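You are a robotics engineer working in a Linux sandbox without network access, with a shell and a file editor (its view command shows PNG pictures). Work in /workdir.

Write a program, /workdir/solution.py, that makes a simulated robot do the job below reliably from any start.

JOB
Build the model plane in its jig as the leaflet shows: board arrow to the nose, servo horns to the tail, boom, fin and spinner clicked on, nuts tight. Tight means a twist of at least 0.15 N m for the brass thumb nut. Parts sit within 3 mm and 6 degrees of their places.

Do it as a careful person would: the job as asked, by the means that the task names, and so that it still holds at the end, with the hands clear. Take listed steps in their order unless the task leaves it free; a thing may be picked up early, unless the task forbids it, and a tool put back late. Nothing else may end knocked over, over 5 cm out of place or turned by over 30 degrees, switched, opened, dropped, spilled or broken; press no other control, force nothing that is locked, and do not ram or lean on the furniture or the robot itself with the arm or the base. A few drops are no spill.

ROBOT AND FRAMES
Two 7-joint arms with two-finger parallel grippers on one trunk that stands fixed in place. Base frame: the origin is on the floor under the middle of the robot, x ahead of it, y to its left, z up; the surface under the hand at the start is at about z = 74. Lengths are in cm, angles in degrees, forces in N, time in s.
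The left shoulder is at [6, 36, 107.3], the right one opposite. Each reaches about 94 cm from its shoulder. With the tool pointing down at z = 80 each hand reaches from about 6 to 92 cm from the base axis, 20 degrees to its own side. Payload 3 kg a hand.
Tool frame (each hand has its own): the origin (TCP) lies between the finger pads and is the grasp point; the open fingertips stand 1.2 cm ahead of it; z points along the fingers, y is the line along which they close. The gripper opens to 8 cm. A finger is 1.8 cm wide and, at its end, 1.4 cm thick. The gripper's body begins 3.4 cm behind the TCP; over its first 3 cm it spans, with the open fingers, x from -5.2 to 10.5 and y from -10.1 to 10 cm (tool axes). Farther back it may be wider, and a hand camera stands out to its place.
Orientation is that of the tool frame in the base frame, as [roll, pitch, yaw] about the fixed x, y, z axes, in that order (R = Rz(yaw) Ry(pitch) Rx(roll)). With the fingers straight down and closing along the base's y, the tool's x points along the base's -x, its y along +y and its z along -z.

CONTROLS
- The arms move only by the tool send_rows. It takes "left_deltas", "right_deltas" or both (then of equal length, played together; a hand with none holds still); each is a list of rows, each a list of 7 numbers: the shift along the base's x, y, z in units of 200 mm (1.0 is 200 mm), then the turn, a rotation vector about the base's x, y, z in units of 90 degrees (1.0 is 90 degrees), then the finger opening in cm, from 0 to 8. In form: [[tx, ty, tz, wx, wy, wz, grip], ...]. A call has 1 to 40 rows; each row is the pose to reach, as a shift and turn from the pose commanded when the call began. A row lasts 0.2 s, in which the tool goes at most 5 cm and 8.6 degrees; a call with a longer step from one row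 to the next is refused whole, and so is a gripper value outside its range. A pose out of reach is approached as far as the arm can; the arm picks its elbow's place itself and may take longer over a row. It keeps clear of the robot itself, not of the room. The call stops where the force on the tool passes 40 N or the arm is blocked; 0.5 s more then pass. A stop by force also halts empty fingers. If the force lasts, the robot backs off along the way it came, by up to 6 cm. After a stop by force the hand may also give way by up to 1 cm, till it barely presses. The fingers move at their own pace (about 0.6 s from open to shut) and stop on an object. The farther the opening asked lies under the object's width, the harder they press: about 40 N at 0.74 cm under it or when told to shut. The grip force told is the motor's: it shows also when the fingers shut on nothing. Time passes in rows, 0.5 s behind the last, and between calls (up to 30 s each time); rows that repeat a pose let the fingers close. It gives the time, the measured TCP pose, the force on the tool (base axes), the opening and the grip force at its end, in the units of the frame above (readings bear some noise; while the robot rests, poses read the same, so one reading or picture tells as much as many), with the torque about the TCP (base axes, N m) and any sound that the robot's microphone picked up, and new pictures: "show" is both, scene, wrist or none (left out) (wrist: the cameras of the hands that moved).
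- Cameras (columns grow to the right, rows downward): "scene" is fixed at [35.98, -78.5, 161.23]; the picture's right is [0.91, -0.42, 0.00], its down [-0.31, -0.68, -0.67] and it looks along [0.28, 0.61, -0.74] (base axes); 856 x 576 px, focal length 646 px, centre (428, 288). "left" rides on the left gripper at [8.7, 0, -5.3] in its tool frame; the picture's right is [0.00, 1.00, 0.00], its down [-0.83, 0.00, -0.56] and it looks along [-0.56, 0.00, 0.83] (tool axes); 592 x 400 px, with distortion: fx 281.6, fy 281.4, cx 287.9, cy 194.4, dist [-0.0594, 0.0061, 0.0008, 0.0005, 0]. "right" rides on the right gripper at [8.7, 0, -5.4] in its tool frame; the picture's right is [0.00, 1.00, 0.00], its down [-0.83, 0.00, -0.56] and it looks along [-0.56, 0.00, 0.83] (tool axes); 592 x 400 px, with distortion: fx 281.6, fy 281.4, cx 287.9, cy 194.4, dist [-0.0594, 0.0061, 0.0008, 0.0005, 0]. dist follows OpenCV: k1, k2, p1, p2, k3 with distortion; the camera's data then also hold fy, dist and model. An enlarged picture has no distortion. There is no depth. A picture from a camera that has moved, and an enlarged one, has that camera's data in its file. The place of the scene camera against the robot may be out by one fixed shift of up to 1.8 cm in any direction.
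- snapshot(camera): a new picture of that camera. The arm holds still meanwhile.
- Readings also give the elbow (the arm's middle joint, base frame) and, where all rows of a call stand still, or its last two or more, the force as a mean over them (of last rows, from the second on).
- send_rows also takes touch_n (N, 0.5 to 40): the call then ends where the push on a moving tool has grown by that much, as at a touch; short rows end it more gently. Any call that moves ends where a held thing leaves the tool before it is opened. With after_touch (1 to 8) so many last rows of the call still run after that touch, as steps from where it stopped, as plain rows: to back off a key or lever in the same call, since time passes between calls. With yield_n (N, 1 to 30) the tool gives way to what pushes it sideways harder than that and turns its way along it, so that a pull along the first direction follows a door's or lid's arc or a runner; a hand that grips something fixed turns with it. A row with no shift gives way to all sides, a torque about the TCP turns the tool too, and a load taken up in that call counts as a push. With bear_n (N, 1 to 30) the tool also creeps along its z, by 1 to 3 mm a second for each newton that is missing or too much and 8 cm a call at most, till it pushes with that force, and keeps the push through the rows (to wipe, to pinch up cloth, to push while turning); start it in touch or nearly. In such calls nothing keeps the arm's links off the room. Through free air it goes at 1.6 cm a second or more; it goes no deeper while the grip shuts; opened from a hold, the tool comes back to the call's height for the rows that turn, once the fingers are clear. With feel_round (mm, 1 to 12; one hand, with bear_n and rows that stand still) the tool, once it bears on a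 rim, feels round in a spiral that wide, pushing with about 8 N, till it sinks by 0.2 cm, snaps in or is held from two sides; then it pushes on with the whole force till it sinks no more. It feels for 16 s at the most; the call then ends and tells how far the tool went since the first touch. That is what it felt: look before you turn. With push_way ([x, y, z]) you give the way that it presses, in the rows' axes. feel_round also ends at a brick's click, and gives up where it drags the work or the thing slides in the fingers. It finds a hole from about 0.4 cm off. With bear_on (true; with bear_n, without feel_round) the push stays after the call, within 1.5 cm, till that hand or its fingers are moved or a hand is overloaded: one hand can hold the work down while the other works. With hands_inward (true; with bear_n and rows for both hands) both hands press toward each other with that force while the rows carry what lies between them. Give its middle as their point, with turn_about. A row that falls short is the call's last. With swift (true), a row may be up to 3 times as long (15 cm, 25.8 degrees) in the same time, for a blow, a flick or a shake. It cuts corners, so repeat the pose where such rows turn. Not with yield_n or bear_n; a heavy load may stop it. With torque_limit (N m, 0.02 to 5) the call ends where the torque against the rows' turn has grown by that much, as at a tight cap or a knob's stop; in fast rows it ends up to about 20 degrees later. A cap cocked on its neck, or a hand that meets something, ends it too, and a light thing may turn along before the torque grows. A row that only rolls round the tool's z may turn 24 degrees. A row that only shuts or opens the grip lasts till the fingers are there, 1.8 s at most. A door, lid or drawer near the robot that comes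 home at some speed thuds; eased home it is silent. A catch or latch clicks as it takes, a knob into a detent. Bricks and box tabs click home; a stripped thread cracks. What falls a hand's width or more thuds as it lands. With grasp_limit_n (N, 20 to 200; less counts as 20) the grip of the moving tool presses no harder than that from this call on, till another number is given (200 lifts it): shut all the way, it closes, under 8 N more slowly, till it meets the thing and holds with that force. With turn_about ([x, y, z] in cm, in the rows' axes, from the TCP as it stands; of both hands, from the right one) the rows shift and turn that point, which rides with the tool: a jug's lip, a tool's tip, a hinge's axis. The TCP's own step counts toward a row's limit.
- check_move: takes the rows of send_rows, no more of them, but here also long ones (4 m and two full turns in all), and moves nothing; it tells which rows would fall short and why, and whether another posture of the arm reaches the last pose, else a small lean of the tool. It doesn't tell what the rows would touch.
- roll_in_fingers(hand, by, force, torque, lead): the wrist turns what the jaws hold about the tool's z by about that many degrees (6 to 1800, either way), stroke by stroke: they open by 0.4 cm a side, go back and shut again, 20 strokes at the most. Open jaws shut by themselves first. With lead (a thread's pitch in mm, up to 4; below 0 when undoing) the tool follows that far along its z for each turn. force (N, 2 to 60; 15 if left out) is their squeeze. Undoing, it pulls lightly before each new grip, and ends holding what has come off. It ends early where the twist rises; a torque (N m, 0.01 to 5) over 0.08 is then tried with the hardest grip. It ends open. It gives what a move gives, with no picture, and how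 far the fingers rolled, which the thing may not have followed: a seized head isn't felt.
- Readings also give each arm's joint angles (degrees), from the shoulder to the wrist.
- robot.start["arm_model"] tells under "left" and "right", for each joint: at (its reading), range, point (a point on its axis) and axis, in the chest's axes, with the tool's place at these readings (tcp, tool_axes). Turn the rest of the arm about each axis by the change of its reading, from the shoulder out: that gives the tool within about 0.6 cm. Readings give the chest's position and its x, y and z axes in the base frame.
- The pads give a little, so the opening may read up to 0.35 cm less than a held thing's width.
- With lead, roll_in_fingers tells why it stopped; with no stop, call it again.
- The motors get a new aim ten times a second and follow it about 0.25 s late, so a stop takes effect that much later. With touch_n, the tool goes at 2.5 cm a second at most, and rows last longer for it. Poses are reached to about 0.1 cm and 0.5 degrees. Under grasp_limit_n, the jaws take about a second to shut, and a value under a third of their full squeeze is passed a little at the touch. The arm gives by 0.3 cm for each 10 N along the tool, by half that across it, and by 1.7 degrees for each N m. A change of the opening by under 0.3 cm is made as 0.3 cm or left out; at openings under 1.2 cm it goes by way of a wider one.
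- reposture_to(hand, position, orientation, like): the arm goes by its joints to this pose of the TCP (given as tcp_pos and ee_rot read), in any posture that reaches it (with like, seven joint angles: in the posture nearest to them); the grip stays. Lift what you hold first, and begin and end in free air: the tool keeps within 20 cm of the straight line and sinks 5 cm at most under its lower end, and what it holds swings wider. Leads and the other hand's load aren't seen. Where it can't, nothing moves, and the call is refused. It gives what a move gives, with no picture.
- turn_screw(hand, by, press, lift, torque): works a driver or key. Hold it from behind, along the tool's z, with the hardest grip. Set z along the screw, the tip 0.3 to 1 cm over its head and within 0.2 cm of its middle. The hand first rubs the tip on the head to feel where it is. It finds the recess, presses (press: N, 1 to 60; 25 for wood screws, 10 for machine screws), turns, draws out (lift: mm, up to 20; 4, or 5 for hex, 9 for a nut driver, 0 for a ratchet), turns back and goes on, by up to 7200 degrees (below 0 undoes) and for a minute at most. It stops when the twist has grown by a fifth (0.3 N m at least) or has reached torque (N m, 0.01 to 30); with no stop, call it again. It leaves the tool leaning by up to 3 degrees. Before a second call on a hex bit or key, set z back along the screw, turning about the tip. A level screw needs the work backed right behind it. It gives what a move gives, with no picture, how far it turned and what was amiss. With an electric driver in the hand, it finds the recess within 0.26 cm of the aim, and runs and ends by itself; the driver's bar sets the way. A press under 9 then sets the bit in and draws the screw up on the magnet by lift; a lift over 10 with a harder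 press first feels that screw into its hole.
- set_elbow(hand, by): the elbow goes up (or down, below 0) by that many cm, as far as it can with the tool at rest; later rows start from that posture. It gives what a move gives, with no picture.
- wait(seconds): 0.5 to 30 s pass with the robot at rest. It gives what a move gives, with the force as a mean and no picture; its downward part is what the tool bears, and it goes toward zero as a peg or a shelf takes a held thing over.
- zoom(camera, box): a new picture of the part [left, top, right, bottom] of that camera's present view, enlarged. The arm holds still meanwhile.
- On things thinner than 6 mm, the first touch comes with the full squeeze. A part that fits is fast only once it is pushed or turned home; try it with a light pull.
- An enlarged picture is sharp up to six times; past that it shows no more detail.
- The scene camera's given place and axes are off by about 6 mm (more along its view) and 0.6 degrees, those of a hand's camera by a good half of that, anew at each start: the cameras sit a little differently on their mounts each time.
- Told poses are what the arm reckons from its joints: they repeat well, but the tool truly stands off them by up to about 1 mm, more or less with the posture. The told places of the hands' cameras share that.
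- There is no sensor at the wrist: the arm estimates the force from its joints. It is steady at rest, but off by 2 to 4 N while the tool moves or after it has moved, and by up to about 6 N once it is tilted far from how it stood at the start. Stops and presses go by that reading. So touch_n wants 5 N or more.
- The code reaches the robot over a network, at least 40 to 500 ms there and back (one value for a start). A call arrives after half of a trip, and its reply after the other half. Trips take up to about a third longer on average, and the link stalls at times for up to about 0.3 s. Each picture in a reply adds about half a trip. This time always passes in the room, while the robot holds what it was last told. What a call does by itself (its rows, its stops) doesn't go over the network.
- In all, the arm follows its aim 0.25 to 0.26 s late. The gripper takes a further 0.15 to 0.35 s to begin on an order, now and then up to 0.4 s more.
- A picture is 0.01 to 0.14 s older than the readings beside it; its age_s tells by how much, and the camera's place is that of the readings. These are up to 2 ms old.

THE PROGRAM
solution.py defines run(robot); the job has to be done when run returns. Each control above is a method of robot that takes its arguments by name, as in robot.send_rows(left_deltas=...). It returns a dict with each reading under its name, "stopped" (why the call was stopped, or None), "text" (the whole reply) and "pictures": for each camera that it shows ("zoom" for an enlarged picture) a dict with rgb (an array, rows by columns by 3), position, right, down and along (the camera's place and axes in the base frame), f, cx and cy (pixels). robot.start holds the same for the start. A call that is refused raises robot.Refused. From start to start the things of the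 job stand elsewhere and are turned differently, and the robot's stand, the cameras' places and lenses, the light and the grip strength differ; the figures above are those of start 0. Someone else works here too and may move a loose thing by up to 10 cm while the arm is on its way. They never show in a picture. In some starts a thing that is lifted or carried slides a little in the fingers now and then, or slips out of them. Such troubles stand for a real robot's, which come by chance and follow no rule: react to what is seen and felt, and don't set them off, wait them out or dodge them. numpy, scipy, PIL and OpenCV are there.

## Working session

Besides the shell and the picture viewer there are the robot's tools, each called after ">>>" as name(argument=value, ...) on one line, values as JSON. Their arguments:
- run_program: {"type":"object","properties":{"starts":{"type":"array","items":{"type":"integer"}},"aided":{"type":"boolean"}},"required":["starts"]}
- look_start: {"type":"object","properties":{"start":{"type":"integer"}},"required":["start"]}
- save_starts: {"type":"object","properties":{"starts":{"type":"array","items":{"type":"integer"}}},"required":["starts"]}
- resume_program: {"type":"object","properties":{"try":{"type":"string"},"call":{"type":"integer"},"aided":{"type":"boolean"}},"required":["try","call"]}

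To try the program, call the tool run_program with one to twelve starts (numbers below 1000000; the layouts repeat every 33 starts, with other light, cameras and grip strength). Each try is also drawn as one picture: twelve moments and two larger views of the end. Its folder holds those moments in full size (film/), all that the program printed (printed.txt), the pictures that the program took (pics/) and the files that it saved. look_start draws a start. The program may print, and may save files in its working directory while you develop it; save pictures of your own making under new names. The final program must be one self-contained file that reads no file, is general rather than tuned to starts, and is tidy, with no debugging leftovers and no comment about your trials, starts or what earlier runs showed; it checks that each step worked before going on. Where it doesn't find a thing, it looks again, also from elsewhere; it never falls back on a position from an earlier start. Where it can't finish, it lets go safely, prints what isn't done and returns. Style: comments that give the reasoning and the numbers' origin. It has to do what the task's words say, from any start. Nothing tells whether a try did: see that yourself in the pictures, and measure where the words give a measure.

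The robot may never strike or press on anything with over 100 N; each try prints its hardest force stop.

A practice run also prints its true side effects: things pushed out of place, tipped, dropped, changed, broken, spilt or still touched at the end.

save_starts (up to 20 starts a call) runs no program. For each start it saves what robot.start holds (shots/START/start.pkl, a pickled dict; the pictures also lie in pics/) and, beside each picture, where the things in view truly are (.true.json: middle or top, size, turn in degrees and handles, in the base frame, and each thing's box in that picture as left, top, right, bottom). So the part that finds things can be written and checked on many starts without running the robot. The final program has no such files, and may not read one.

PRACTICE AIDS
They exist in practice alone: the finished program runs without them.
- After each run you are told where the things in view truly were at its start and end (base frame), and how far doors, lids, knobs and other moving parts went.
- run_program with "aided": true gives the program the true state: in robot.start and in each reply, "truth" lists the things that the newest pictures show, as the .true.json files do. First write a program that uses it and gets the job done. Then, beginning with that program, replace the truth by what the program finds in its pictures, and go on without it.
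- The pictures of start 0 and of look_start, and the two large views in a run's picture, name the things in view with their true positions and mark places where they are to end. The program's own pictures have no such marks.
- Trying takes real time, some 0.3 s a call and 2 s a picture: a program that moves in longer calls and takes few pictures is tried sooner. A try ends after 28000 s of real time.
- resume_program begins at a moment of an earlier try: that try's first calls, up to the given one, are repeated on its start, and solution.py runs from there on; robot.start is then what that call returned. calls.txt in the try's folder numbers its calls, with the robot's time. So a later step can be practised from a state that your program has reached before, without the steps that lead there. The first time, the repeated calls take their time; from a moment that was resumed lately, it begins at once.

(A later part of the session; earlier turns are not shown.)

>>> run_program(starts=[181,183,56,57,58,59,60,61,62,63,64,65])

```text
start 181: the program ran to its end; ended at 1316 s after 664 calls; force stops 0; side effects: none; picture: runs/053_start181/film.png
truly, at the start (base frame, cm): yellow battery middle [60.2, 35.7, 75.1], turned -88.0 degrees; purple receiver middle [77.6, 51.1, 74.9], turned -53.0 degrees; tail servo middle [52.0, 33.0, 75.8], turned -136.0 degrees; tail servo middle [78.8, 27.3, 75.8], turned -171.0 degrees; blue spacer middle [44.0, 18.7, 74.6], turned -12.0 degrees; blue spacer middle [68.8, 40.4, 74.6], turned 130.0 degrees; blue spacer middle [47.6, -15.0, 74.6], turned 118.0 degrees; blue spacer middle [62.3, 42.0, 74.6], turned -46.0 degrees; controller board middle [71.5, -33.1, 74.5], turned 22.0 degrees; cardboard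 tailplane middle [37.1, 42.3, 74.6], turned 26.0 degrees; green-tipped wing middle [46.7, -43.3, 75.5], turned -23.0 degrees; red-tipped wing middle [73.0, -19.7, 75.5], turned -44.0 degrees; wing bridge middle [75.7, 6.8, 74.4], turned -93.0 degrees; red motor middle [57.5, -26.7, 76.7], turned -89.0 degrees; small propeller middle [73.9, 39.4, 74.5], turned -104.0 degrees; tail boom middle [70.0, 20.6, 75.9], turned -88.0 degrees
truly, at the end (base frame, cm): yellow battery middle [61.9, -12.7, 82.0], turned -90.0 degrees; purple receiver middle [62.0, 6.9, 81.8], turned -90.0 degrees; tail servo middle [63.7, 2.5, 82.7], turned -90.0 degrees; tail servo middle [60.3, 2.6, 82.7], turned -90.0 degrees; blue spacer middle [63.8, -5.3, 81.5], turned 108.0 degrees; controller board middle [61.9, -3.5, 82.7], turned -90.0 degrees; cardboard tailplane middle [62.1, 25.3, 83.4], turned -90.0 degrees; green-tipped wing middle [50.2, -4.5, 82.9], turned -91.0 degrees; red-tipped wing middle [73.8, -4.6, 82.9], turned -90.0 degrees; wing bridge middle [62.0, -7.5, 84.8], turned -90.0 degrees; red motor middle [61.9, -19.3, 82.8], turned -91.0 degrees; small propeller middle [61.9, -20.4, 82.7], turned 3.0 degrees; tail boom middle [62.1, 18.6, 83.3], turned -90.0 degrees; cardboard fin middle [62.1, 25.7, 88.0], turned -90.0 degrees; brass thumb nut middle [67.5, -7.5, 85.8], turned 32.0 degrees; brass thumb nut middle [56.5, -7.5, 85.8], turned -117.0 degrees
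board: it isn't where it was
The plane is built.

start 183: the program ran to its end; ended at 1421 s after 708 calls; force stops 0; side effects: none; picture: runs/053_start183/film.png
truly, at the start (base frame, cm): yellow battery middle [83.1, 44.8, 75.1], turned 179.0 degrees; purple receiver middle [72.9, -0.7, 74.9], turned -57.0 degrees; tail servo middle [32.9, 21.9, 75.8], turned 101.0 degrees; tail servo middle [73.6, 24.1, 75.8], turned -65.0 degrees; blue spacer middle [79.2, 22.7, 74.6], turned -160.0 degrees; blue spacer middle [54.4, 24.9, 74.6], turned 177.0 degrees; blue spacer middle [58.7, 40.2, 74.6], turned -115.0 degrees; blue spacer middle [83.2, -9.5, 74.6], turned 87.0 degrees; controller board middle [78.4, -49.2, 74.5], turned 62.0 degrees; cardboard tailplane middle [41.9, 14.3, 74.6], turned 13.0 degrees; green-tipped wing middle [43.0, -28.2, 75.5], turned -129.0 degrees; red-tipped wing middle [65.3, -30.9, 75.5], turned 98.0 degrees; wing bridge middle [76.4, 9.8, 74.4], turned -5.0 degrees; red motor middle [44.7, -15.6, 76.7], turned 104.0 degrees; small propeller middle [68.6, 35.6, 74.5], turned -89.0 degrees; tail boom middle [81.7, 10.3, 75.0], turned -90.0 degrees
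truly, at the end (base frame, cm): yellow battery middle [62.0, -17.7, 82.0], turned 90.0 degrees; purple receiver middle [62.0, 1.9, 81.8], turned -90.0 degrees; tail servo middle [63.7, -2.4, 82.7], turned -90.0 degrees; tail servo middle [60.2, -2.4, 82.7], turned -90.0 degrees; controller board middle [62.0, -8.5, 82.7], turned -90.0 degrees; green-tipped wing middle [50.2, -9.5, 82.9], turned -91.0 degrees; red-tipped wing middle [73.8, -9.5, 82.9], turned -89.0 degrees; wing bridge middle [62.1, -12.5, 84.8], turned -90.0 degrees; red motor middle [62.1, -24.2, 82.8], turned -180.0 degrees; small propeller middle [62.1, -25.4, 82.7], turned -175.0 degrees; tail boom middle [61.9, 13.6, 83.3], turned -90.0 degrees; brass thumb nut middle [67.5, -12.5, 85.8], turned -79.0 degrees; brass thumb nut middle [56.5, -12.5, 85.8], turned 167.0 degrees; white spinner middle [62.1, -27.4, 82.8], turned 0.0 degrees
motor: the right arm refused reposture_to: it found no way there; nothing moved
motor: the right arm refused reposture_to: it found no way there; nothing moved
The plane is built.

start 56: the program ran to its end; ended at 1518 s after 720 calls; force stops 0; side effects: none; picture: runs/053_start56/film.png
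truly, at the start (base frame, cm): yellow battery middle [78.6, 32.3, 75.1], turned -174.0 degrees; purple receiver middle [77.5, 7.2, 74.9], turned -64.0 degrees; tail servo middle [75.4, 14.3, 75.8], turned 124.0 degrees; tail servo middle [43.3, 10.0, 75.8], turned -47.0 degrees; blue spacer middle [46.4, -8.9, 74.6], turned -90.0 degrees; blue spacer middle [52.3, 9.8, 74.6], turned -1.0 degrees; blue spacer middle [49.6, -3.9, 74.6], turned -111.0 degrees; blue spacer middle [55.8, -20.1, 74.6], turned -108.0 degrees; controller board middle [73.0, -22.3, 74.5], turned 108.0 degrees; cardboard tailplane middle [57.9, 38.7, 74.6], turned 84.0 degrees; green-tipped wing middle [55.7, -42.9, 75.5], turned -6.0 degrees; red-tipped wing middle [73.0, -60.0, 75.5], turned 74.0 degrees; wing bridge middle [87.0, 18.0, 74.4], turned -137.0 degrees; red motor middle [40.6, -26.6, 76.7], turned -77.0 degrees; small propeller middle [56.2, 27.9, 74.5], turned 145.0 degrees; tail boom middle [67.9, 8.5, 75.0], turned 92.0 degrees
truly, at the end (base frame, cm): yellow battery middle [62.0, -22.7, 82.0], turned 90.0 degrees; purple receiver middle [61.9, -3.1, 81.8], turned -90.0 degrees; tail servo middle [60.3, -7.4, 82.7], turned -90.0 degrees; tail servo middle [63.7, -7.4, 82.7], turned -90.0 degrees; controller board middle [62.0, -13.5, 82.7], turned -90.0 degrees; cardboard tailplane middle [61.9, 15.3, 83.4], turned -90.0 degrees; green-tipped wing middle [50.2, -14.4, 82.9], turned -91.0 degrees; red-tipped wing middle [73.8, -14.5, 82.9], turned -90.0 degrees; wing bridge middle [62.1, -17.5, 84.8], turned -90.0 degrees; red motor middle [62.1, -29.2, 82.8], turned -90.0 degrees; small propeller middle [62.1, -30.4, 82.7], turned -175.0 degrees; tail boom middle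 [61.9, 8.6, 83.3], turned -90.0 degrees; cardboard fin middle [61.9, 15.7, 88.0], turned -89.0 degrees; brass thumb nut middle [67.5, -17.5, 85.8], turned -65.0 degrees; brass thumb nut middle [56.5, -17.5, 85.8], turned 61.0 degrees; white spinner middle [62.1, -32.4, 82.8], turned -180.0 degrees
board: it has slipped out of the fingers
board: it isn't where it was
boom: it has slipped out of the fingers
boom: it isn't where it was
spinner: it has moved a little
spinner: it has slipped out of the fingers
The plane is built.

start 57: the program ran to its end; ended at 366 s after 233 calls; force stops 0; side effects: none; picture: runs/053_start57/film.png
truly, at the start (base frame, cm): yellow battery middle [67.7, 47.1, 75.1], turned -100.0 degrees; purple receiver middle [65.0, 55.9, 74.9], turned 83.0 degrees; tail servo middle [29.7, 20.4, 75.8], turned -75.0 degrees; tail servo middle [61.5, 45.2, 75.8], turned -52.0 degrees; blue spacer middle [48.8, 21.0, 74.6], turned -124.0 degrees; blue spacer middle [54.6, 20.7, 74.6], turned -72.0 degrees; blue spacer middle [41.8, 44.8, 74.6], turned 81.0 degrees; blue spacer middle [55.4, 41.0, 74.6], turned -109.0 degrees; controller board middle [57.9, -30.3, 74.5], turned 77.0 degrees; cardboard tailplane middle [36.8, 29.9, 74.6], turned -108.0 degrees; green-tipped wing middle [40.6, -16.2, 75.5], turned -151.0 degrees; red-tipped wing middle [75.0, -14.1, 75.5], turned 82.0 degrees; wing bridge middle [78.0, 23.9, 74.4], turned -14.0 degrees; red motor middle [54.8, -40.8, 76.7], turned -45.0 degrees; small propeller middle [76.5, 44.1, 74.5], turned -107.0 degrees; tail boom middle [69.4, 24.1, 75.9], turned -93.0 degrees
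truly, at the end (base frame, cm): yellow battery middle [62.1, -7.8, 82.0], turned -90.0 degrees; purple receiver middle [62.0, 11.9, 81.8], turned -90.0 degrees; tail servo middle [60.3, 7.5, 82.7], turned -90.0 degrees; tail servo middle [63.7, 7.5, 82.7], turned -90.0 degrees; blue spacer middle [60.2, 3.3, 81.5], turned -157.0 degrees; blue spacer middle [63.8, 3.3, 81.6], turned 63.0 degrees; blue spacer middle [60.2, -0.4, 81.5], turned -76.0 degrees; blue spacer middle [63.8, -0.4, 81.5], turned -114.0 degrees; controller board middle [61.9, 1.0, 82.9], turned -90.0 degrees; cardboard tailplane middle [36.8, 29.9, 74.6], turned -108.0 degrees; green-tipped wing middle [40.6, -16.2, 75.5], turned -151.0 degrees; red-tipped wing middle [75.0, -14.1, 75.5], turned 82.0 degrees; wing bridge middle [78.0, 23.9, 74.4], turned -14.0 degrees; red motor middle [54.8, -40.8, 76.7], turned -45.0 degrees; small propeller middle [76.5, 44.1, 74.5], turned -107.0 degrees; tail boom middle [69.4, 24.1, 75.9], turned -93.0 degrees
board: it has slipped out of the fingers
The job can't be finished: the board lies where no hand can take it.
Not mounted: board, boom, tailplane, fin, red-tipped wing, green-tipped wing, bridge, thumb nut, thumb nut, motor, propeller, spinner.

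start 58: the program ran to its end; ended at 1421 s after 725 calls; force stops 0; side effects: none; picture: runs/053_start58/film.png
truly, at the start (base frame, cm): yellow battery middle [88.0, 24.9, 75.1], turned 133.0 degrees; purple receiver middle [63.4, 59.8, 74.9], turned -30.0 degrees; tail servo middle [64.5, 53.6, 75.8], turned -101.0 degrees; tail servo middle [51.7, 18.3, 75.8], turned -21.0 degrees; blue spacer middle [71.1, 44.7, 74.6], turned 128.0 degrees; blue spacer middle [47.7, 11.9, 74.6], turned -114.0 degrees; blue spacer middle [53.4, 35.2, 74.6], turned -78.0 degrees; blue spacer middle [46.9, -11.5, 74.6], turned 29.0 degrees; controller board middle [64.3, -31.0, 74.5], turned 75.0 degrees; cardboard tailplane middle [36.0, 35.8, 74.6], turned 16.0 degrees; green-tipped wing middle [41.1, -19.8, 75.5], turned -83.0 degrees; red-tipped wing middle [80.1, -38.9, 75.5], turned -122.0 degrees; wing bridge middle [76.3, 9.2, 74.4], turned 147.0 degrees; red motor middle [50.6, -3.7, 76.7], turned -113.0 degrees; small propeller middle [76.3, 52.1, 74.5], turned -18.0 degrees; tail boom middle [75.3, 35.5, 75.0], turned 25.0 degrees
truly, at the end (base frame, cm): yellow battery middle [62.0, -7.6, 82.0], turned 90.0 degrees; purple receiver middle [62.0, 12.0, 81.8], turned 90.0 degrees; tail servo middle [63.7, 7.6, 82.7], turned -90.0 degrees; tail servo middle [60.3, 7.6, 82.7], turned -90.0 degrees; blue spacer middle [63.8, -0.2, 81.5], turned 88.0 degrees; blue spacer middle [60.2, -0.2, 81.5], turned -36.0 degrees; controller board middle [62.0, 1.5, 82.7], turned -90.0 degrees; green-tipped wing middle [50.2, 0.5, 82.9], turned -90.0 degrees; red-tipped wing middle [73.8, 0.5, 82.9], turned -90.0 degrees; wing bridge middle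 [62.1, -2.5, 84.8], turned 90.0 degrees; red motor middle [62.1, -14.2, 82.8], turned 90.0 degrees; small propeller middle [62.1, -15.4, 82.7], turned -25.0 degrees; brass thumb nut middle [56.5, -2.5, 85.8], turned 25.0 degrees; brass thumb nut middle [67.5, -2.5, 85.8], turned -82.0 degrees; white spinner middle [62.1, -17.4, 82.8], turned -2.0 degrees; purple motor middle [44.0, -72.0, 76.9], turned -90.0 degrees
receiver: it has moved a little
receiver: it isn't where it was
spacer: it has slipped out of the fingers
red-tipped wing: it doesn't show in the fingers as it should
The plane is built.

start 59: the program ran to its end; ended at 1295 s after 697 calls; force stops 0; side effects: none; picture: runs/053_start59/film.png
truly, at the start (base frame, cm): yellow battery middle [72.7, 25.0, 75.1], turned -55.0 degrees; purple receiver middle [68.4, 33.4, 74.9], turned -99.0 degrees; tail servo middle [53.9, 25.1, 75.8], turned -150.0 degrees; tail servo middle [33.9, 18.8, 75.8], turned 149.0 degrees; blue spacer middle [79.8, 3.4, 74.6], turned -19.0 degrees; blue spacer middle [79.9, 24.2, 74.6], turned -116.0 degrees; blue spacer middle [84.3, -4.6, 74.6], turned -151.0 degrees; blue spacer middle [44.8, 0.9, 74.6], turned 96.0 degrees; controller board middle [73.4, -35.4, 74.5], turned 3.0 degrees; cardboard tailplane middle [87.5, 35.1, 74.6], turned 147.0 degrees; green-tipped wing middle [42.0, -47.7, 75.5], turned -52.0 degrees; red-tipped wing middle [74.2, -22.1, 75.5], turned -30.0 degrees; wing bridge middle [70.2, 9.7, 74.4], turned -162.0 degrees; red motor middle [80.5, -35.7, 76.7], turned 168.0 degrees; small propeller middle [71.1, 46.8, 74.5], turned 123.0 degrees; tail boom middle [37.7, 3.9, 75.0], turned 98.0 degrees
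truly, at the end (base frame, cm): yellow battery middle [62.0, -12.7, 82.0], turned -90.0 degrees; purple receiver middle [62.0, 6.9, 81.8], turned -90.0 degrees; tail servo middle [60.3, 2.6, 82.7], turned -90.0 degrees; tail servo middle [63.7, 2.6, 82.7], turned -90.0 degrees; blue spacer middle [63.9, -5.3, 81.5], turned -157.0 degrees; controller board middle [62.1, -3.5, 82.7], turned -90.0 degrees; cardboard tailplane middle [62.0, 25.3, 83.4], turned -90.0 degrees; green-tipped wing middle [50.2, -4.5, 82.9], turned -91.0 degrees; red-tipped wing middle [73.8, -4.5, 82.9], turned -90.0 degrees; wing bridge middle [62.1, -7.5, 84.8], turned -90.0 degrees; red motor middle [62.0, -19.2, 82.8], turned -90.0 degrees; small propeller middle [62.0, -20.4, 82.7], turned 171.0 degrees; tail boom middle [62.0, 18.6, 83.3], turned -90.0 degrees; cardboard fin middle [62.0, 25.7, 88.0], turned -90.0 degrees; brass thumb nut middle [56.5, -7.5, 85.8], turned 114.0 degrees; brass thumb nut middle [67.5, -7.5, 85.8], turned -69.0 degrees
battery: it has slipped out of the fingers
bridge: it has slipped out of the fingers
The plane is built.

start 60: the program ran to its end; ended at 1447 s after 666 calls; force stops 0; side effects: none; picture: runs/053_start60/film.png
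truly, at the start (base frame, cm): yellow battery middle [64.3, 20.8, 75.1], turned -22.0 degrees; purple receiver middle [52.8, 26.5, 74.9], turned -178.0 degrees; tail servo middle [37.8, 26.0, 75.8], turned -156.0 degrees; tail servo middle [73.1, 43.4, 75.8], turned 143.0 degrees; blue spacer middle [63.6, 29.0, 74.6], turned 173.0 degrees; blue spacer middle [78.5, -17.0, 74.6], turned -147.0 degrees; blue spacer middle [59.3, 25.8, 74.6], turned -21.0 degrees; blue spacer middle [48.8, 4.8, 74.6], turned 170.0 degrees; controller board middle [71.6, -57.8, 74.5], turned 63.0 degrees; cardboard tailplane middle [40.2, 13.1, 74.6], turned -104.0 degrees; green-tipped wing middle [52.5, -39.8, 75.5], turned -85.0 degrees; red-tipped wing middle [72.8, -38.2, 75.5], turned -13.0 degrees; wing bridge middle [89.8, 22.8, 74.4], turned -173.0 degrees; red motor middle [51.0, -26.8, 76.7], turned 158.0 degrees; small propeller middle [78.4, 1.1, 74.5], turned 94.0 degrees; tail boom middle [76.5, 20.3, 75.0], turned -91.0 degrees
truly, at the end (base frame, cm): yellow battery middle [62.0, -22.7, 82.0], turned 90.0 degrees; purple receiver middle [61.9, -3.1, 81.8], turned 90.0 degrees; tail servo middle [60.3, -7.4, 82.7], turned -90.0 degrees; tail servo middle [63.7, -7.4, 82.7], turned -90.0 degrees; blue spacer middle [63.8, -11.7, 81.5], turned -29.0 degrees; blue spacer middle [63.8, -15.3, 81.5], turned -169.0 degrees; controller board middle [62.0, -13.5, 82.7], turned -90.0 degrees; cardboard tailplane middle [62.0, 15.3, 83.4], turned -90.0 degrees; green-tipped wing middle [50.2, -14.5, 82.9], turned -91.0 degrees; red-tipped wing middle [73.8, -14.7, 82.9], turned -91.0 degrees; wing bridge middle [61.9, -17.5, 84.8], turned 90.0 degrees; red motor middle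 [62.0, -29.2, 82.8], turned 0.0 degrees; small propeller middle [62.0, -30.4, 82.7], turned 18.0 degrees; tail boom middle [62.0, 8.6, 83.3], turned -90.0 degrees; brass thumb nut middle [56.5, -17.5, 85.8], turned 47.0 degrees; brass thumb nut middle [67.5, -17.5, 85.8], turned -149.0 degrees
boom: it has moved a little
boom: it has moved a little
The plane is built.

start 61: the program ran to its end; ended at 1560 s after 760 calls; force stops 0; side effects: none; picture: runs/053_start61/film.png
truly, at the start (base frame, cm): yellow battery middle [83.8, 35.8, 75.1], turned -175.0 degrees; purple receiver middle [58.8, 54.1, 74.9], turned 116.0 degrees; tail servo middle [66.7, 42.9, 75.8], turned 111.0 degrees; tail servo middle [50.3, 19.3, 75.8], turned 151.0 degrees; blue spacer middle [49.8, 37.2, 74.6], turned -156.0 degrees; blue spacer middle [79.0, 2.1, 74.6], turned -152.0 degrees; blue spacer middle [52.7, 13.7, 74.6], turned -125.0 degrees; blue spacer middle [51.6, -1.3, 74.6], turned -175.0 degrees; controller board middle [79.9, -27.9, 74.5], turned 63.0 degrees; cardboard tailplane middle [61.1, 34.4, 74.6], turned -101.0 degrees; green-tipped wing middle [45.5, -23.0, 75.5], turned 14.0 degrees; red-tipped wing middle [61.7, -27.3, 75.5], turned -87.0 degrees; wing bridge middle [86.3, 4.3, 74.4], turned 160.0 degrees; red motor middle [43.5, -8.5, 76.7], turned -45.0 degrees; small propeller middle [83.7, 46.8, 74.5], turned -82.0 degrees; tail boom middle [79.8, 22.6, 75.9], turned -89.0 degrees
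truly, at the end (base frame, cm): yellow battery middle [67.0, -12.6, 82.0], turned -90.0 degrees; purple receiver middle [67.0, 7.0, 81.8], turned -90.0 degrees; tail servo middle [65.3, 2.6, 82.7], turned -90.0 degrees; tail servo middle [68.7, 2.6, 82.7], turned -90.0 degrees; blue spacer middle [68.8, -5.3, 81.5], turned -14.0 degrees; controller board middle [67.0, -3.4, 82.7], turned -90.0 degrees; green-tipped wing middle [55.2, -4.5, 82.9], turned -91.0 degrees; red-tipped wing middle [78.8, -4.5, 82.9], turned -89.0 degrees; wing bridge middle [67.1, -7.5, 84.8], turned -90.0 degrees; red motor middle [67.1, -19.3, 82.8], turned -180.0 degrees; small propeller middle [67.1, -20.4, 82.7], turned -1.0 degrees; tail boom middle [67.1, 18.6, 83.3], turned -90.0 degrees; brass thumb nut middle [61.5, -7.5, 85.8], turned 82.0 degrees; brass thumb nut middle [72.5, -7.5, 85.8], turned -38.0 degrees; white spinner middle [67.1, -22.4, 82.8], turned -178.0 degrees
fin: it isn't where it was
fin: it isn't where it was
fin: it isn't where it was
thumb nut: it isn't where it was
thumb nut: it has slipped out of the fingers
thumb nut: it has slipped out of the fingers
thumb nut: it has slipped out of the fingers
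The plane is built.

start 62: the program ran to its end; ended at 1593 s after 806 calls; force stops 0; side effects: none; picture: runs/053_start62/film.png
truly, at the start (base frame, cm): yellow battery middle [58.6, 39.0, 75.1], turned -130.0 degrees; purple receiver middle [49.7, 26.5, 74.9], turned -134.0 degrees; tail servo middle [56.0, 31.2, 75.8], turned -133.0 degrees; tail servo middle [71.2, 34.3, 75.8], turned 132.0 degrees; blue spacer middle [45.5, 19.0, 74.6], turned -64.0 degrees; blue spacer middle [54.2, -4.5, 74.6], turned -163.0 degrees; blue spacer middle [41.0, 8.9, 74.6], turned -50.0 degrees; blue spacer middle [44.5, 6.8, 74.6], turned 127.0 degrees; controller board middle [55.1, -22.0, 74.5], turned 59.0 degrees; cardboard tailplane middle [45.8, 43.7, 74.6], turned -117.0 degrees; green-tipped wing middle [42.9, -16.9, 75.5], turned 170.0 degrees; red-tipped wing middle [73.8, -21.5, 75.5], turned 157.0 degrees; wing bridge middle [79.1, -4.9, 74.4], turned -38.0 degrees; red motor middle [31.3, 13.4, 76.7], turned -15.0 degrees; small propeller middle [84.4, 53.3, 74.5], turned -179.0 degrees; tail boom middle [82.8, 36.7, 75.0], turned -72.0 degrees
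truly, at the end (base frame, cm): yellow battery middle [62.1, -7.6, 82.0], turned -90.0 degrees; purple receiver middle [62.0, 12.0, 81.8], turned 90.0 degrees; tail servo middle [63.8, 7.6, 82.7], turned -90.0 degrees; tail servo middle [60.4, 7.6, 82.7], turned -90.0 degrees; blue spacer middle [63.9, -0.2, 81.5], turned 171.0 degrees; blue spacer middle [60.3, -0.2, 81.5], turned -116.0 degrees; controller board middle [62.1, 1.5, 82.7], turned -90.0 degrees; cardboard tailplane middle [62.0, 30.3, 83.4], turned -91.0 degrees; green-tipped wing middle [50.2, 0.5, 82.9], turned -90.0 degrees; red-tipped wing middle [73.9, 0.4, 82.9], turned -90.0 degrees; wing bridge middle [62.1, -2.5, 84.8], turned -90.0 degrees; red motor middle [62.1, -14.2, 82.8], turned -90.0 degrees; small propeller middle [62.1, -15.4, 82.7], turned 176.0 degrees; tail boom middle [62.0, 23.6, 83.3], turned -90.0 degrees; cardboard fin middle [62.0, 30.7, 88.0], turned -90.0 degrees; brass thumb nut middle [67.5, -2.5, 85.8], turned 128.0 degrees
spacer: the hand touched something 0.7 cm early
spacer: the hand touched something 0.7 cm early
spacer: the hand touched something 0.7 cm early
spacer: the hand touched something 0.7 cm early
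spacer: the hand touched something 0.7 cm early
spacer: the hand touched something 0.7 cm early
spacer: it doesn't show in its place
The plane is built.

start 63: the program ran to its end; ended at 1354 s after 680 calls; force stops 0; side effects: none; picture: runs/053_start63/film.png
truly, at the start (base frame, cm): yellow battery middle [44.8, 17.8, 75.1], turned 80.0 degrees; purple receiver middle [62.6, 33.6, 74.9], turned 105.0 degrees; tail servo middle [44.5, 2.8, 75.8], turned -105.0 degrees; tail servo middle [62.2, 44.9, 75.8], turned 55.0 degrees; blue spacer middle [46.9, -12.6, 74.6], turned 176.0 degrees; blue spacer middle [54.1, 19.9, 74.6], turned -105.0 degrees; blue spacer middle [40.9, 3.4, 74.6], turned 56.0 degrees; blue spacer middle [43.6, -16.4, 74.6], turned 156.0 degrees; controller board middle [48.2, -51.5, 74.5], turned -139.0 degrees; cardboard tailplane middle [47.0, 37.7, 74.6], turned 165.0 degrees; green-tipped wing middle [50.9, -33.0, 75.5], turned -88.0 degrees; red-tipped wing middle [76.4, -23.8, 75.5], turned 3.0 degrees; wing bridge middle [74.7, 6.1, 74.4], turned -129.0 degrees; red motor middle [36.2, -19.6, 76.7], turned 95.0 degrees; small propeller middle [86.9, 28.2, 74.5], turned 57.0 degrees; tail boom middle [72.7, 22.2, 75.9], turned -83.0 degrees
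truly, at the end (base frame, cm): yellow battery middle [62.0, -12.6, 82.0], turned 90.0 degrees; purple receiver middle [62.0, 6.9, 81.8], turned 90.0 degrees; tail servo middle [60.3, 2.6, 82.7], turned -90.0 degrees; tail servo middle [63.7, 2.6, 82.7], turned -90.0 degrees; blue spacer middle [63.8, -5.3, 81.5], turned -125.0 degrees; controller board middle [62.0, -3.5, 82.7], turned -90.0 degrees; green-tipped wing middle [50.2, -4.5, 82.9], turned -90.0 degrees; red-tipped wing middle [73.8, -4.6, 82.9], turned -90.0 degrees; wing bridge middle [62.0, -7.5, 84.8], turned 90.0 degrees; red motor middle [62.1, -19.2, 82.8], turned -90.0 degrees; small propeller middle [62.1, -20.4, 82.7], turned -104.0 degrees; tail boom middle [62.1, 18.6, 83.3], turned -90.0 degrees; brass thumb nut middle [67.5, -7.5, 85.8], turned -109.0 degrees; brass thumb nut middle [56.5, -7.5, 85.8], turned 24.0 degrees; white spinner middle [62.1, -22.4, 82.8], turned -2.0 degrees
receiver: it has slipped out of the fingers
thumb nut: it has slipped out of the fingers
motor: it has slipped out of the fingers
The plane is built.

start 64: the program ran to its end; ended at 1354 s after 678 calls; force stops 0; side effects: none; picture: runs/053_start64/film.png
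truly, at the start (base frame, cm): yellow battery middle [68.3, 48.3, 75.1], turned -97.0 degrees; purple receiver middle [91.6, 33.7, 74.9], turned -10.0 degrees; tail servo middle [46.6, 22.3, 75.8], turned 51.0 degrees; tail servo middle [58.3, 17.7, 75.8], turned 153.0 degrees; blue spacer middle [52.3, 51.4, 74.6], turned 112.0 degrees; blue spacer middle [66.7, 36.7, 74.6], turned -76.0 degrees; blue spacer middle [81.8, 0.8, 74.6], turned 82.0 degrees; blue spacer middle [64.8, 29.1, 74.6], turned 94.0 degrees; controller board middle [75.1, -27.9, 74.5], turned -103.0 degrees; cardboard tailplane middle [48.1, 35.8, 74.6], turned -169.0 degrees; green-tipped wing middle [42.4, -12.2, 75.5], turned 157.0 degrees; red-tipped wing middle [78.7, -42.7, 75.5], turned 167.0 degrees; wing bridge middle [82.6, 11.8, 74.4], turned 177.0 degrees; red motor middle [51.0, 12.2, 76.7], turned 44.0 degrees; small propeller middle [80.0, 33.3, 74.5], turned 143.0 degrees; tail boom middle [76.3, 16.6, 75.9], turned -102.0 degrees
truly, at the end (base frame, cm): yellow battery middle [67.1, -12.6, 82.0], turned 90.0 degrees; purple receiver middle [67.0, 6.9, 81.8], turned -90.0 degrees; tail servo middle [68.7, 2.6, 82.7], turned -90.0 degrees; tail servo middle [65.3, 2.6, 82.7], turned -90.0 degrees; blue spacer middle [68.8, -5.3, 81.5], turned -5.0 degrees; blue spacer middle [68.8, -1.7, 81.5], turned 125.0 degrees; blue spacer middle [65.3, -1.7, 81.5], turned -145.0 degrees; blue spacer middle [65.2, -5.3, 81.5], turned 41.0 degrees; controller board middle [67.0, -3.5, 82.7], turned -90.0 degrees; cardboard tailplane middle [67.1, 25.3, 83.4], turned -90.0 degrees; green-tipped wing middle [55.2, -4.6, 82.9], turned -90.0 degrees; red-tipped wing middle [78.8, -4.6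, 82.9], turned -90.0 degrees; wing bridge middle [67.0, -7.5, 84.8], turned -90.0 degrees; red motor middle [67.1, -19.2, 82.8], turned 90.0 degrees; small propeller middle [67.1, -20.4, 82.7], turned 36.0 degrees; tail boom middle [67.1, 18.6, 83.3], turned -90.0 degrees
spacer: it doesn't show in the fingers as it should
spacer: it has slipped out of the fingers
The plane is built.

start 65: the program ran to its end; ended at 1326 s after 695 calls; force stops 0; side effects: none; picture: runs/053_start65/film.png
truly, at the start (base frame, cm): yellow battery middle [82.2, 24.4, 75.1], turned 64.0 degrees; purple receiver middle [71.3, 25.1, 74.9], turned -62.0 degrees; tail servo middle [37.8, 6.8, 75.8], turned 124.0 degrees; tail servo middle [78.2, -4.4, 75.8], turned 67.0 degrees; blue spacer middle [57.6, 2.4, 74.6], turned -55.0 degrees; blue spacer middle [56.6, 19.4, 74.6], turned 59.0 degrees; blue spacer middle [51.1, -8.1, 74.6], turned -120.0 degrees; blue spacer middle [45.6, 12.5, 74.6], turned -141.0 degrees; controller board middle [70.2, -41.4, 74.5], turned 157.0 degrees; cardboard tailplane middle [65.4, 38.9, 74.6], turned -10.0 degrees; green-tipped wing middle [45.8, -55.4, 75.5], turned -3.0 degrees; red-tipped wing middle [92.0, -46.1, 75.5], turned -115.0 degrees; wing bridge middle [84.4, -4.3, 74.4], turned -13.0 degrees; red motor middle [54.7, -3.1, 76.7], turned 176.0 degrees; small propeller middle [44.8, 33.3, 74.5], turned 139.0 degrees; tail boom middle [73.8, 4.7, 75.9], turned -89.0 degrees
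truly, at the end (base frame, cm): yellow battery middle [67.0, -22.6, 82.0], turned -90.0 degrees; purple receiver middle [67.0, -3.0, 81.8], turned -90.0 degrees; tail servo middle [68.7, -7.4, 82.7], turned -90.0 degrees; tail servo middle [65.3, -7.4, 82.7], turned -90.0 degrees; controller board middle [67.0, -13.5, 82.7], turned -90.0 degrees; cardboard tailplane middle [66.9, 15.4, 83.4], turned -89.0 degrees; green-tipped wing middle [55.2, -14.5, 82.9], turned -90.0 degrees; red-tipped wing middle [78.9, -14.4, 82.9], turned -89.0 degrees; wing bridge middle [67.1, -17.5, 84.8], turned 90.0 degrees; red motor middle [67.1, -29.2, 82.8], turned -90.0 degrees; small propeller middle [67.1, -30.4, 82.7], turned -174.0 degrees; tail boom middle [66.9, 8.6, 83.3], turned -89.0 degrees; cardboard fin middle [66.8, 15.7, 88.0], turned -89.0 degrees; brass thumb nut middle [61.5, -17.5, 85.8], turned 27.0 degrees; brass thumb nut middle [72.5, -17.5, 85.8], turned 2.0 degrees; white spinner middle [67.1, -32.4, 82.8], turned -4.0 degrees
The plane is built.
```

```bash
cd /workdir; python - <<'E'
import cv2,numpy as np,glob
im=cv2.imread('runs/053_start56/film.png'); print(im.shape)
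print(sorted(glob.glob('runs/053_start57/pics/*.png'))[-24:])
E
sed -n 195,240p runs/053_start57/calls.txt | paste -sd' ' | cut -c1-1500
```

```text
(1000, 1280, 3)
['runs/053_start57/pics/177_zoom.png', 'runs/053_start57/pics/178_zoom.png', 'runs/053_start57/pics/183_zoom.png', 'runs/053_start57/pics/184_zoom.png', 'runs/053_start57/pics/192_zoom.png', 'runs/053_start57/pics/195_zoom.png', 'runs/053_start57/pics/205_zoom.png', 'runs/053_start57/pics/206_zoom.png', 'runs/053_start57/pics/211_zoom.png', 'runs/053_start57/pics/212_zoom.png', 'runs/053_start57/pics/219_zoom.png', 'runs/053_start57/pics/222_zoom.png', 'runs/053_start57/pics/230_zoom.png', 'runs/053_start57/pics/231_zoom.png', 'runs/053_start57/pics/237_zoom.png', 'runs/053_start57/pics/238_zoom.png', 'runs/053_start57/pics/243_zoom.png', 'runs/053_start57/pics/246_zoom.png', 'runs/053_start57/pics/255_right.png', 'runs/053_start57/pics/258_right.png', 'runs/053_start57/pics/260_right.png', 'runs/053_start57/pics/264_zoom.png', 'runs/053_start57/pics/266_zoom.png', 'runs/053_start57/pics/269_zoom.png']
195 282.3 s send_rows 196 282.4 s zoom 197 282.6 s zoom 198 283.7 s send_rows 199 287.1 s send_rows 200 288.4 s send_rows 201 290.3 s send_rows 202 290.4 s zoom 203 290.6 s zoom 204 292.3 s send_rows 205 296.6 s reposture_to 206 300.5 s reposture_to 207 301.6 s send_rows 208 301.7 s zoom 209 303.2 s send_rows 210 305.5 s send_rows 211 305.6 s zoom 212 307.7 s send_rows 213 308.9 s send_rows 214 310.2 s reposture_to 215 314.4 s reposture_to 216 316.1 s wait 217 317.5 s send_rows 218 319.5 s reposture_to 219 319.6 s snapshot 220 322.3 s reposture_to 221 322.4 s snapshot 222 326.9 s reposture_to 223 327.1 s snapshot 224 331.3 s reposture_to 225 332.7 s send_rows 226 336.0 s reposture_to 227 336.1 s zoom 228 338.8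 s reposture_to 229 339.0 s zoom 230 343.5 s reposture_to 231 343.6 s zoom 232 365.6 s reposture_to
```

View /workdir/runs/053_start57/film.png

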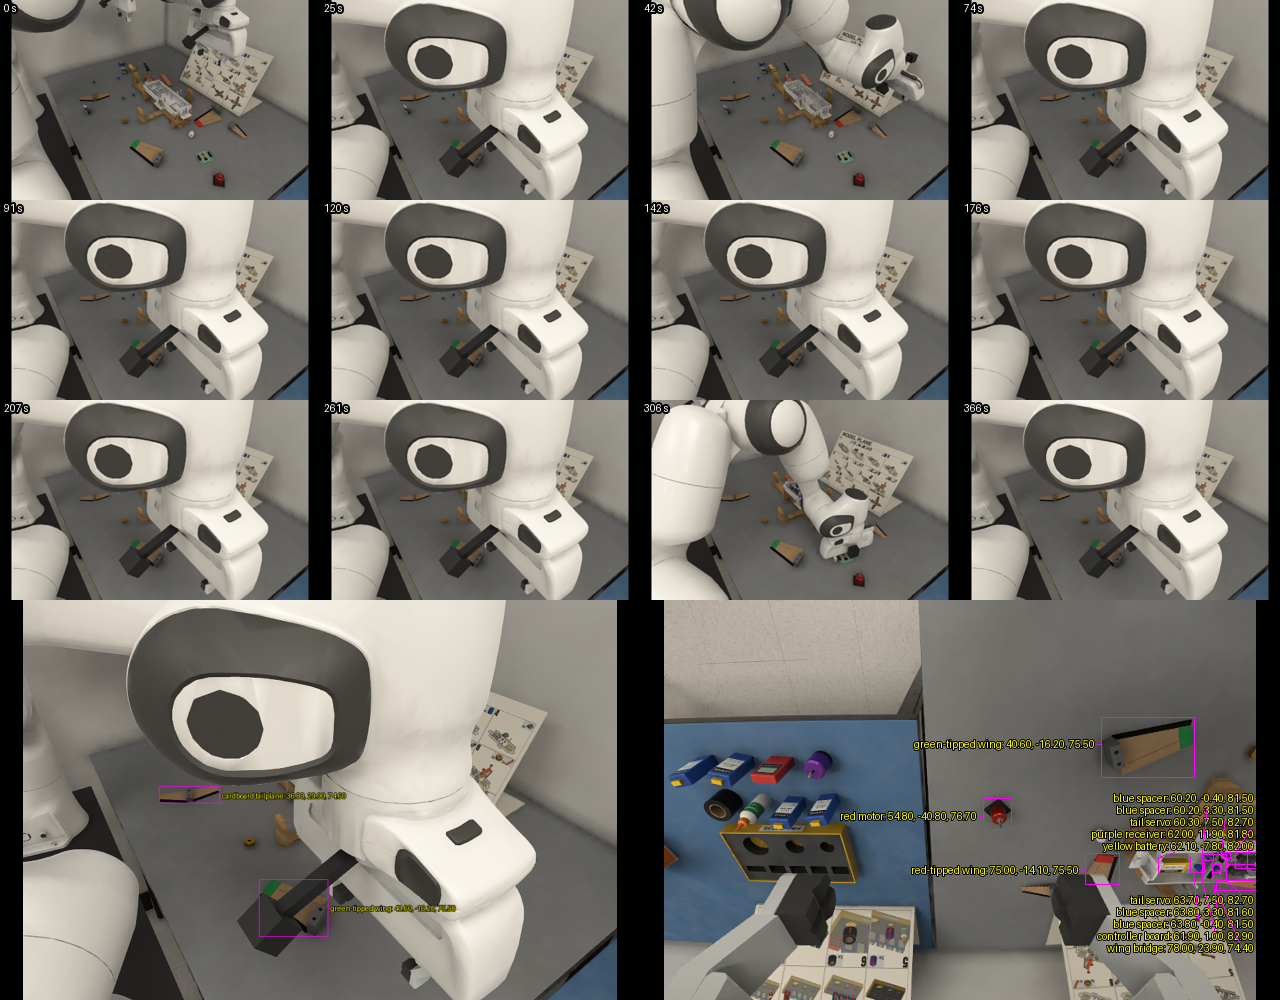

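```bash
cd /workdir; python - <<'E'
import cv2,numpy as np
ims=[cv2.imread(f'runs/053_start57/pics/{n}_zoom.png') for n in (264,266,269)]
cv2.imwrite('view/a.png',np.hstack([cv2.resize(i,(592,400)) for i in ims]))
E
cat runs/053_start57/pics/264_zoom.json; grep -n "def board_shape" -A14 src/b_kit.py; sed -n 98,101p src/d_kinds.py; grep -n "^FUSELAGE" -B3 -A22 src/b_kit.py | head -60
```

```text
{"position": [52.22, 7.03, 111.12], "right": [0.5255, 0.8508, -0.0026], "down": [0.7917, -0.4878, 0.368], "along": [0.3117, -0.1954, -0.9298], "f": 1285.0, "cx": 295.7, "cy": 203.6, "age_s": 0.103}104:def board_shape():
105-    arrow = [(-0.18, -0.3), (0.92, -0.3), (0.92, -0.9), (2.32, 0), (0.92, 0.9), (0.92, 0.3), (-0.18, 0.3)]
106-    return Shape([box(-2.5, 2.5, -2.5, 2.5, 0, 0.16, "mint"), box(-1.7, -0.5, -0.6, 0.6, 0.16, 0.28, "black")]
107-                 + [box(-1.1, 1.1, s * 2.0, s * 2.5, 0.16, 1.1, "black") for s in SIDES],
108-                 [mark(arrow, 0.16, "red")] + through([(1.8 * s, 1.8 * t) for s in SIDES for t in SIDES], 0.16, 0.255))
109-
110-
111-def servo_shape():
112-    return Shape([box(-1.4, 1.4, -0.65, 0.65, 0, 2.6, "slate"), box(-1.95, 1.95, -0.64, 0.64, 1.85, 2.05, "slate"),
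113-                  lathe(-0.7, 0, [(2.6, 0.62), (3.0, 0.62)], "slate"), lathe(0.1, 0, [(2.6, 0.3), (2.9, 0.3)], "slate"),
114-                  lathe(-0.7, 0, [(3.0, 0.45), (3.58, 0.45)], "white"), box(-2.48, -0.7, -0.28, 0.28, 3.36, 3.55, "white")],
115-                 [mark(rectangle(-1, 1, 0.6, 1.5), s * 0.65, "white", turn(X, 90), s) for s in SIDES], step=0.06)
116-
117-
118-def motor_shape():
BOARD = Kind("board", board_shape(), "mint", [UP, OVER],
             [site(1, (-1.1, 1.1), (-2.5, 2.5), (0, 1.1)),
              *[site(0, (-1.1, 1.1), (y - 0.25, y + 0.25), (0.16, 1.1), 2) for y in (-2.25, 2.25)]])
BOOM = Kind("boom", boom_shape(), "orange", [UP, LEFT, RIGHT],
159-    return Shape([box(-1.3, 1.3, -6.7, 6.7, 0, 0.79, "orange")], through([(0, -5.5), (0, 5.5)], 0.79, 0.36))
160-
161-
162:FUSELAGE, JIG = fuselage_shape(), jig_shape()
163-SIDEWAYS = turn(Z, 90) @ turn(X, 90)
164-# The leaflet is an A3 sheet that leans back by 32 degrees on a stand; its origin is the middle of its foot.
165-LEAFLET = Shape([slab([(0, 0), (15.74, 25.19), (18.5, 0)], -21, 21, "white", SIDEWAYS)], step=0.3)
166-# What may stand on the next bench, which begins 55 cm ahead of the tray's middle.
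167-NEXT_BENCH = Shape([box(58, 80, -40, 45, 0, 7, "blue"), box(58, 80, 15, 45, 7, 28, "blue")], step=1.0)
```

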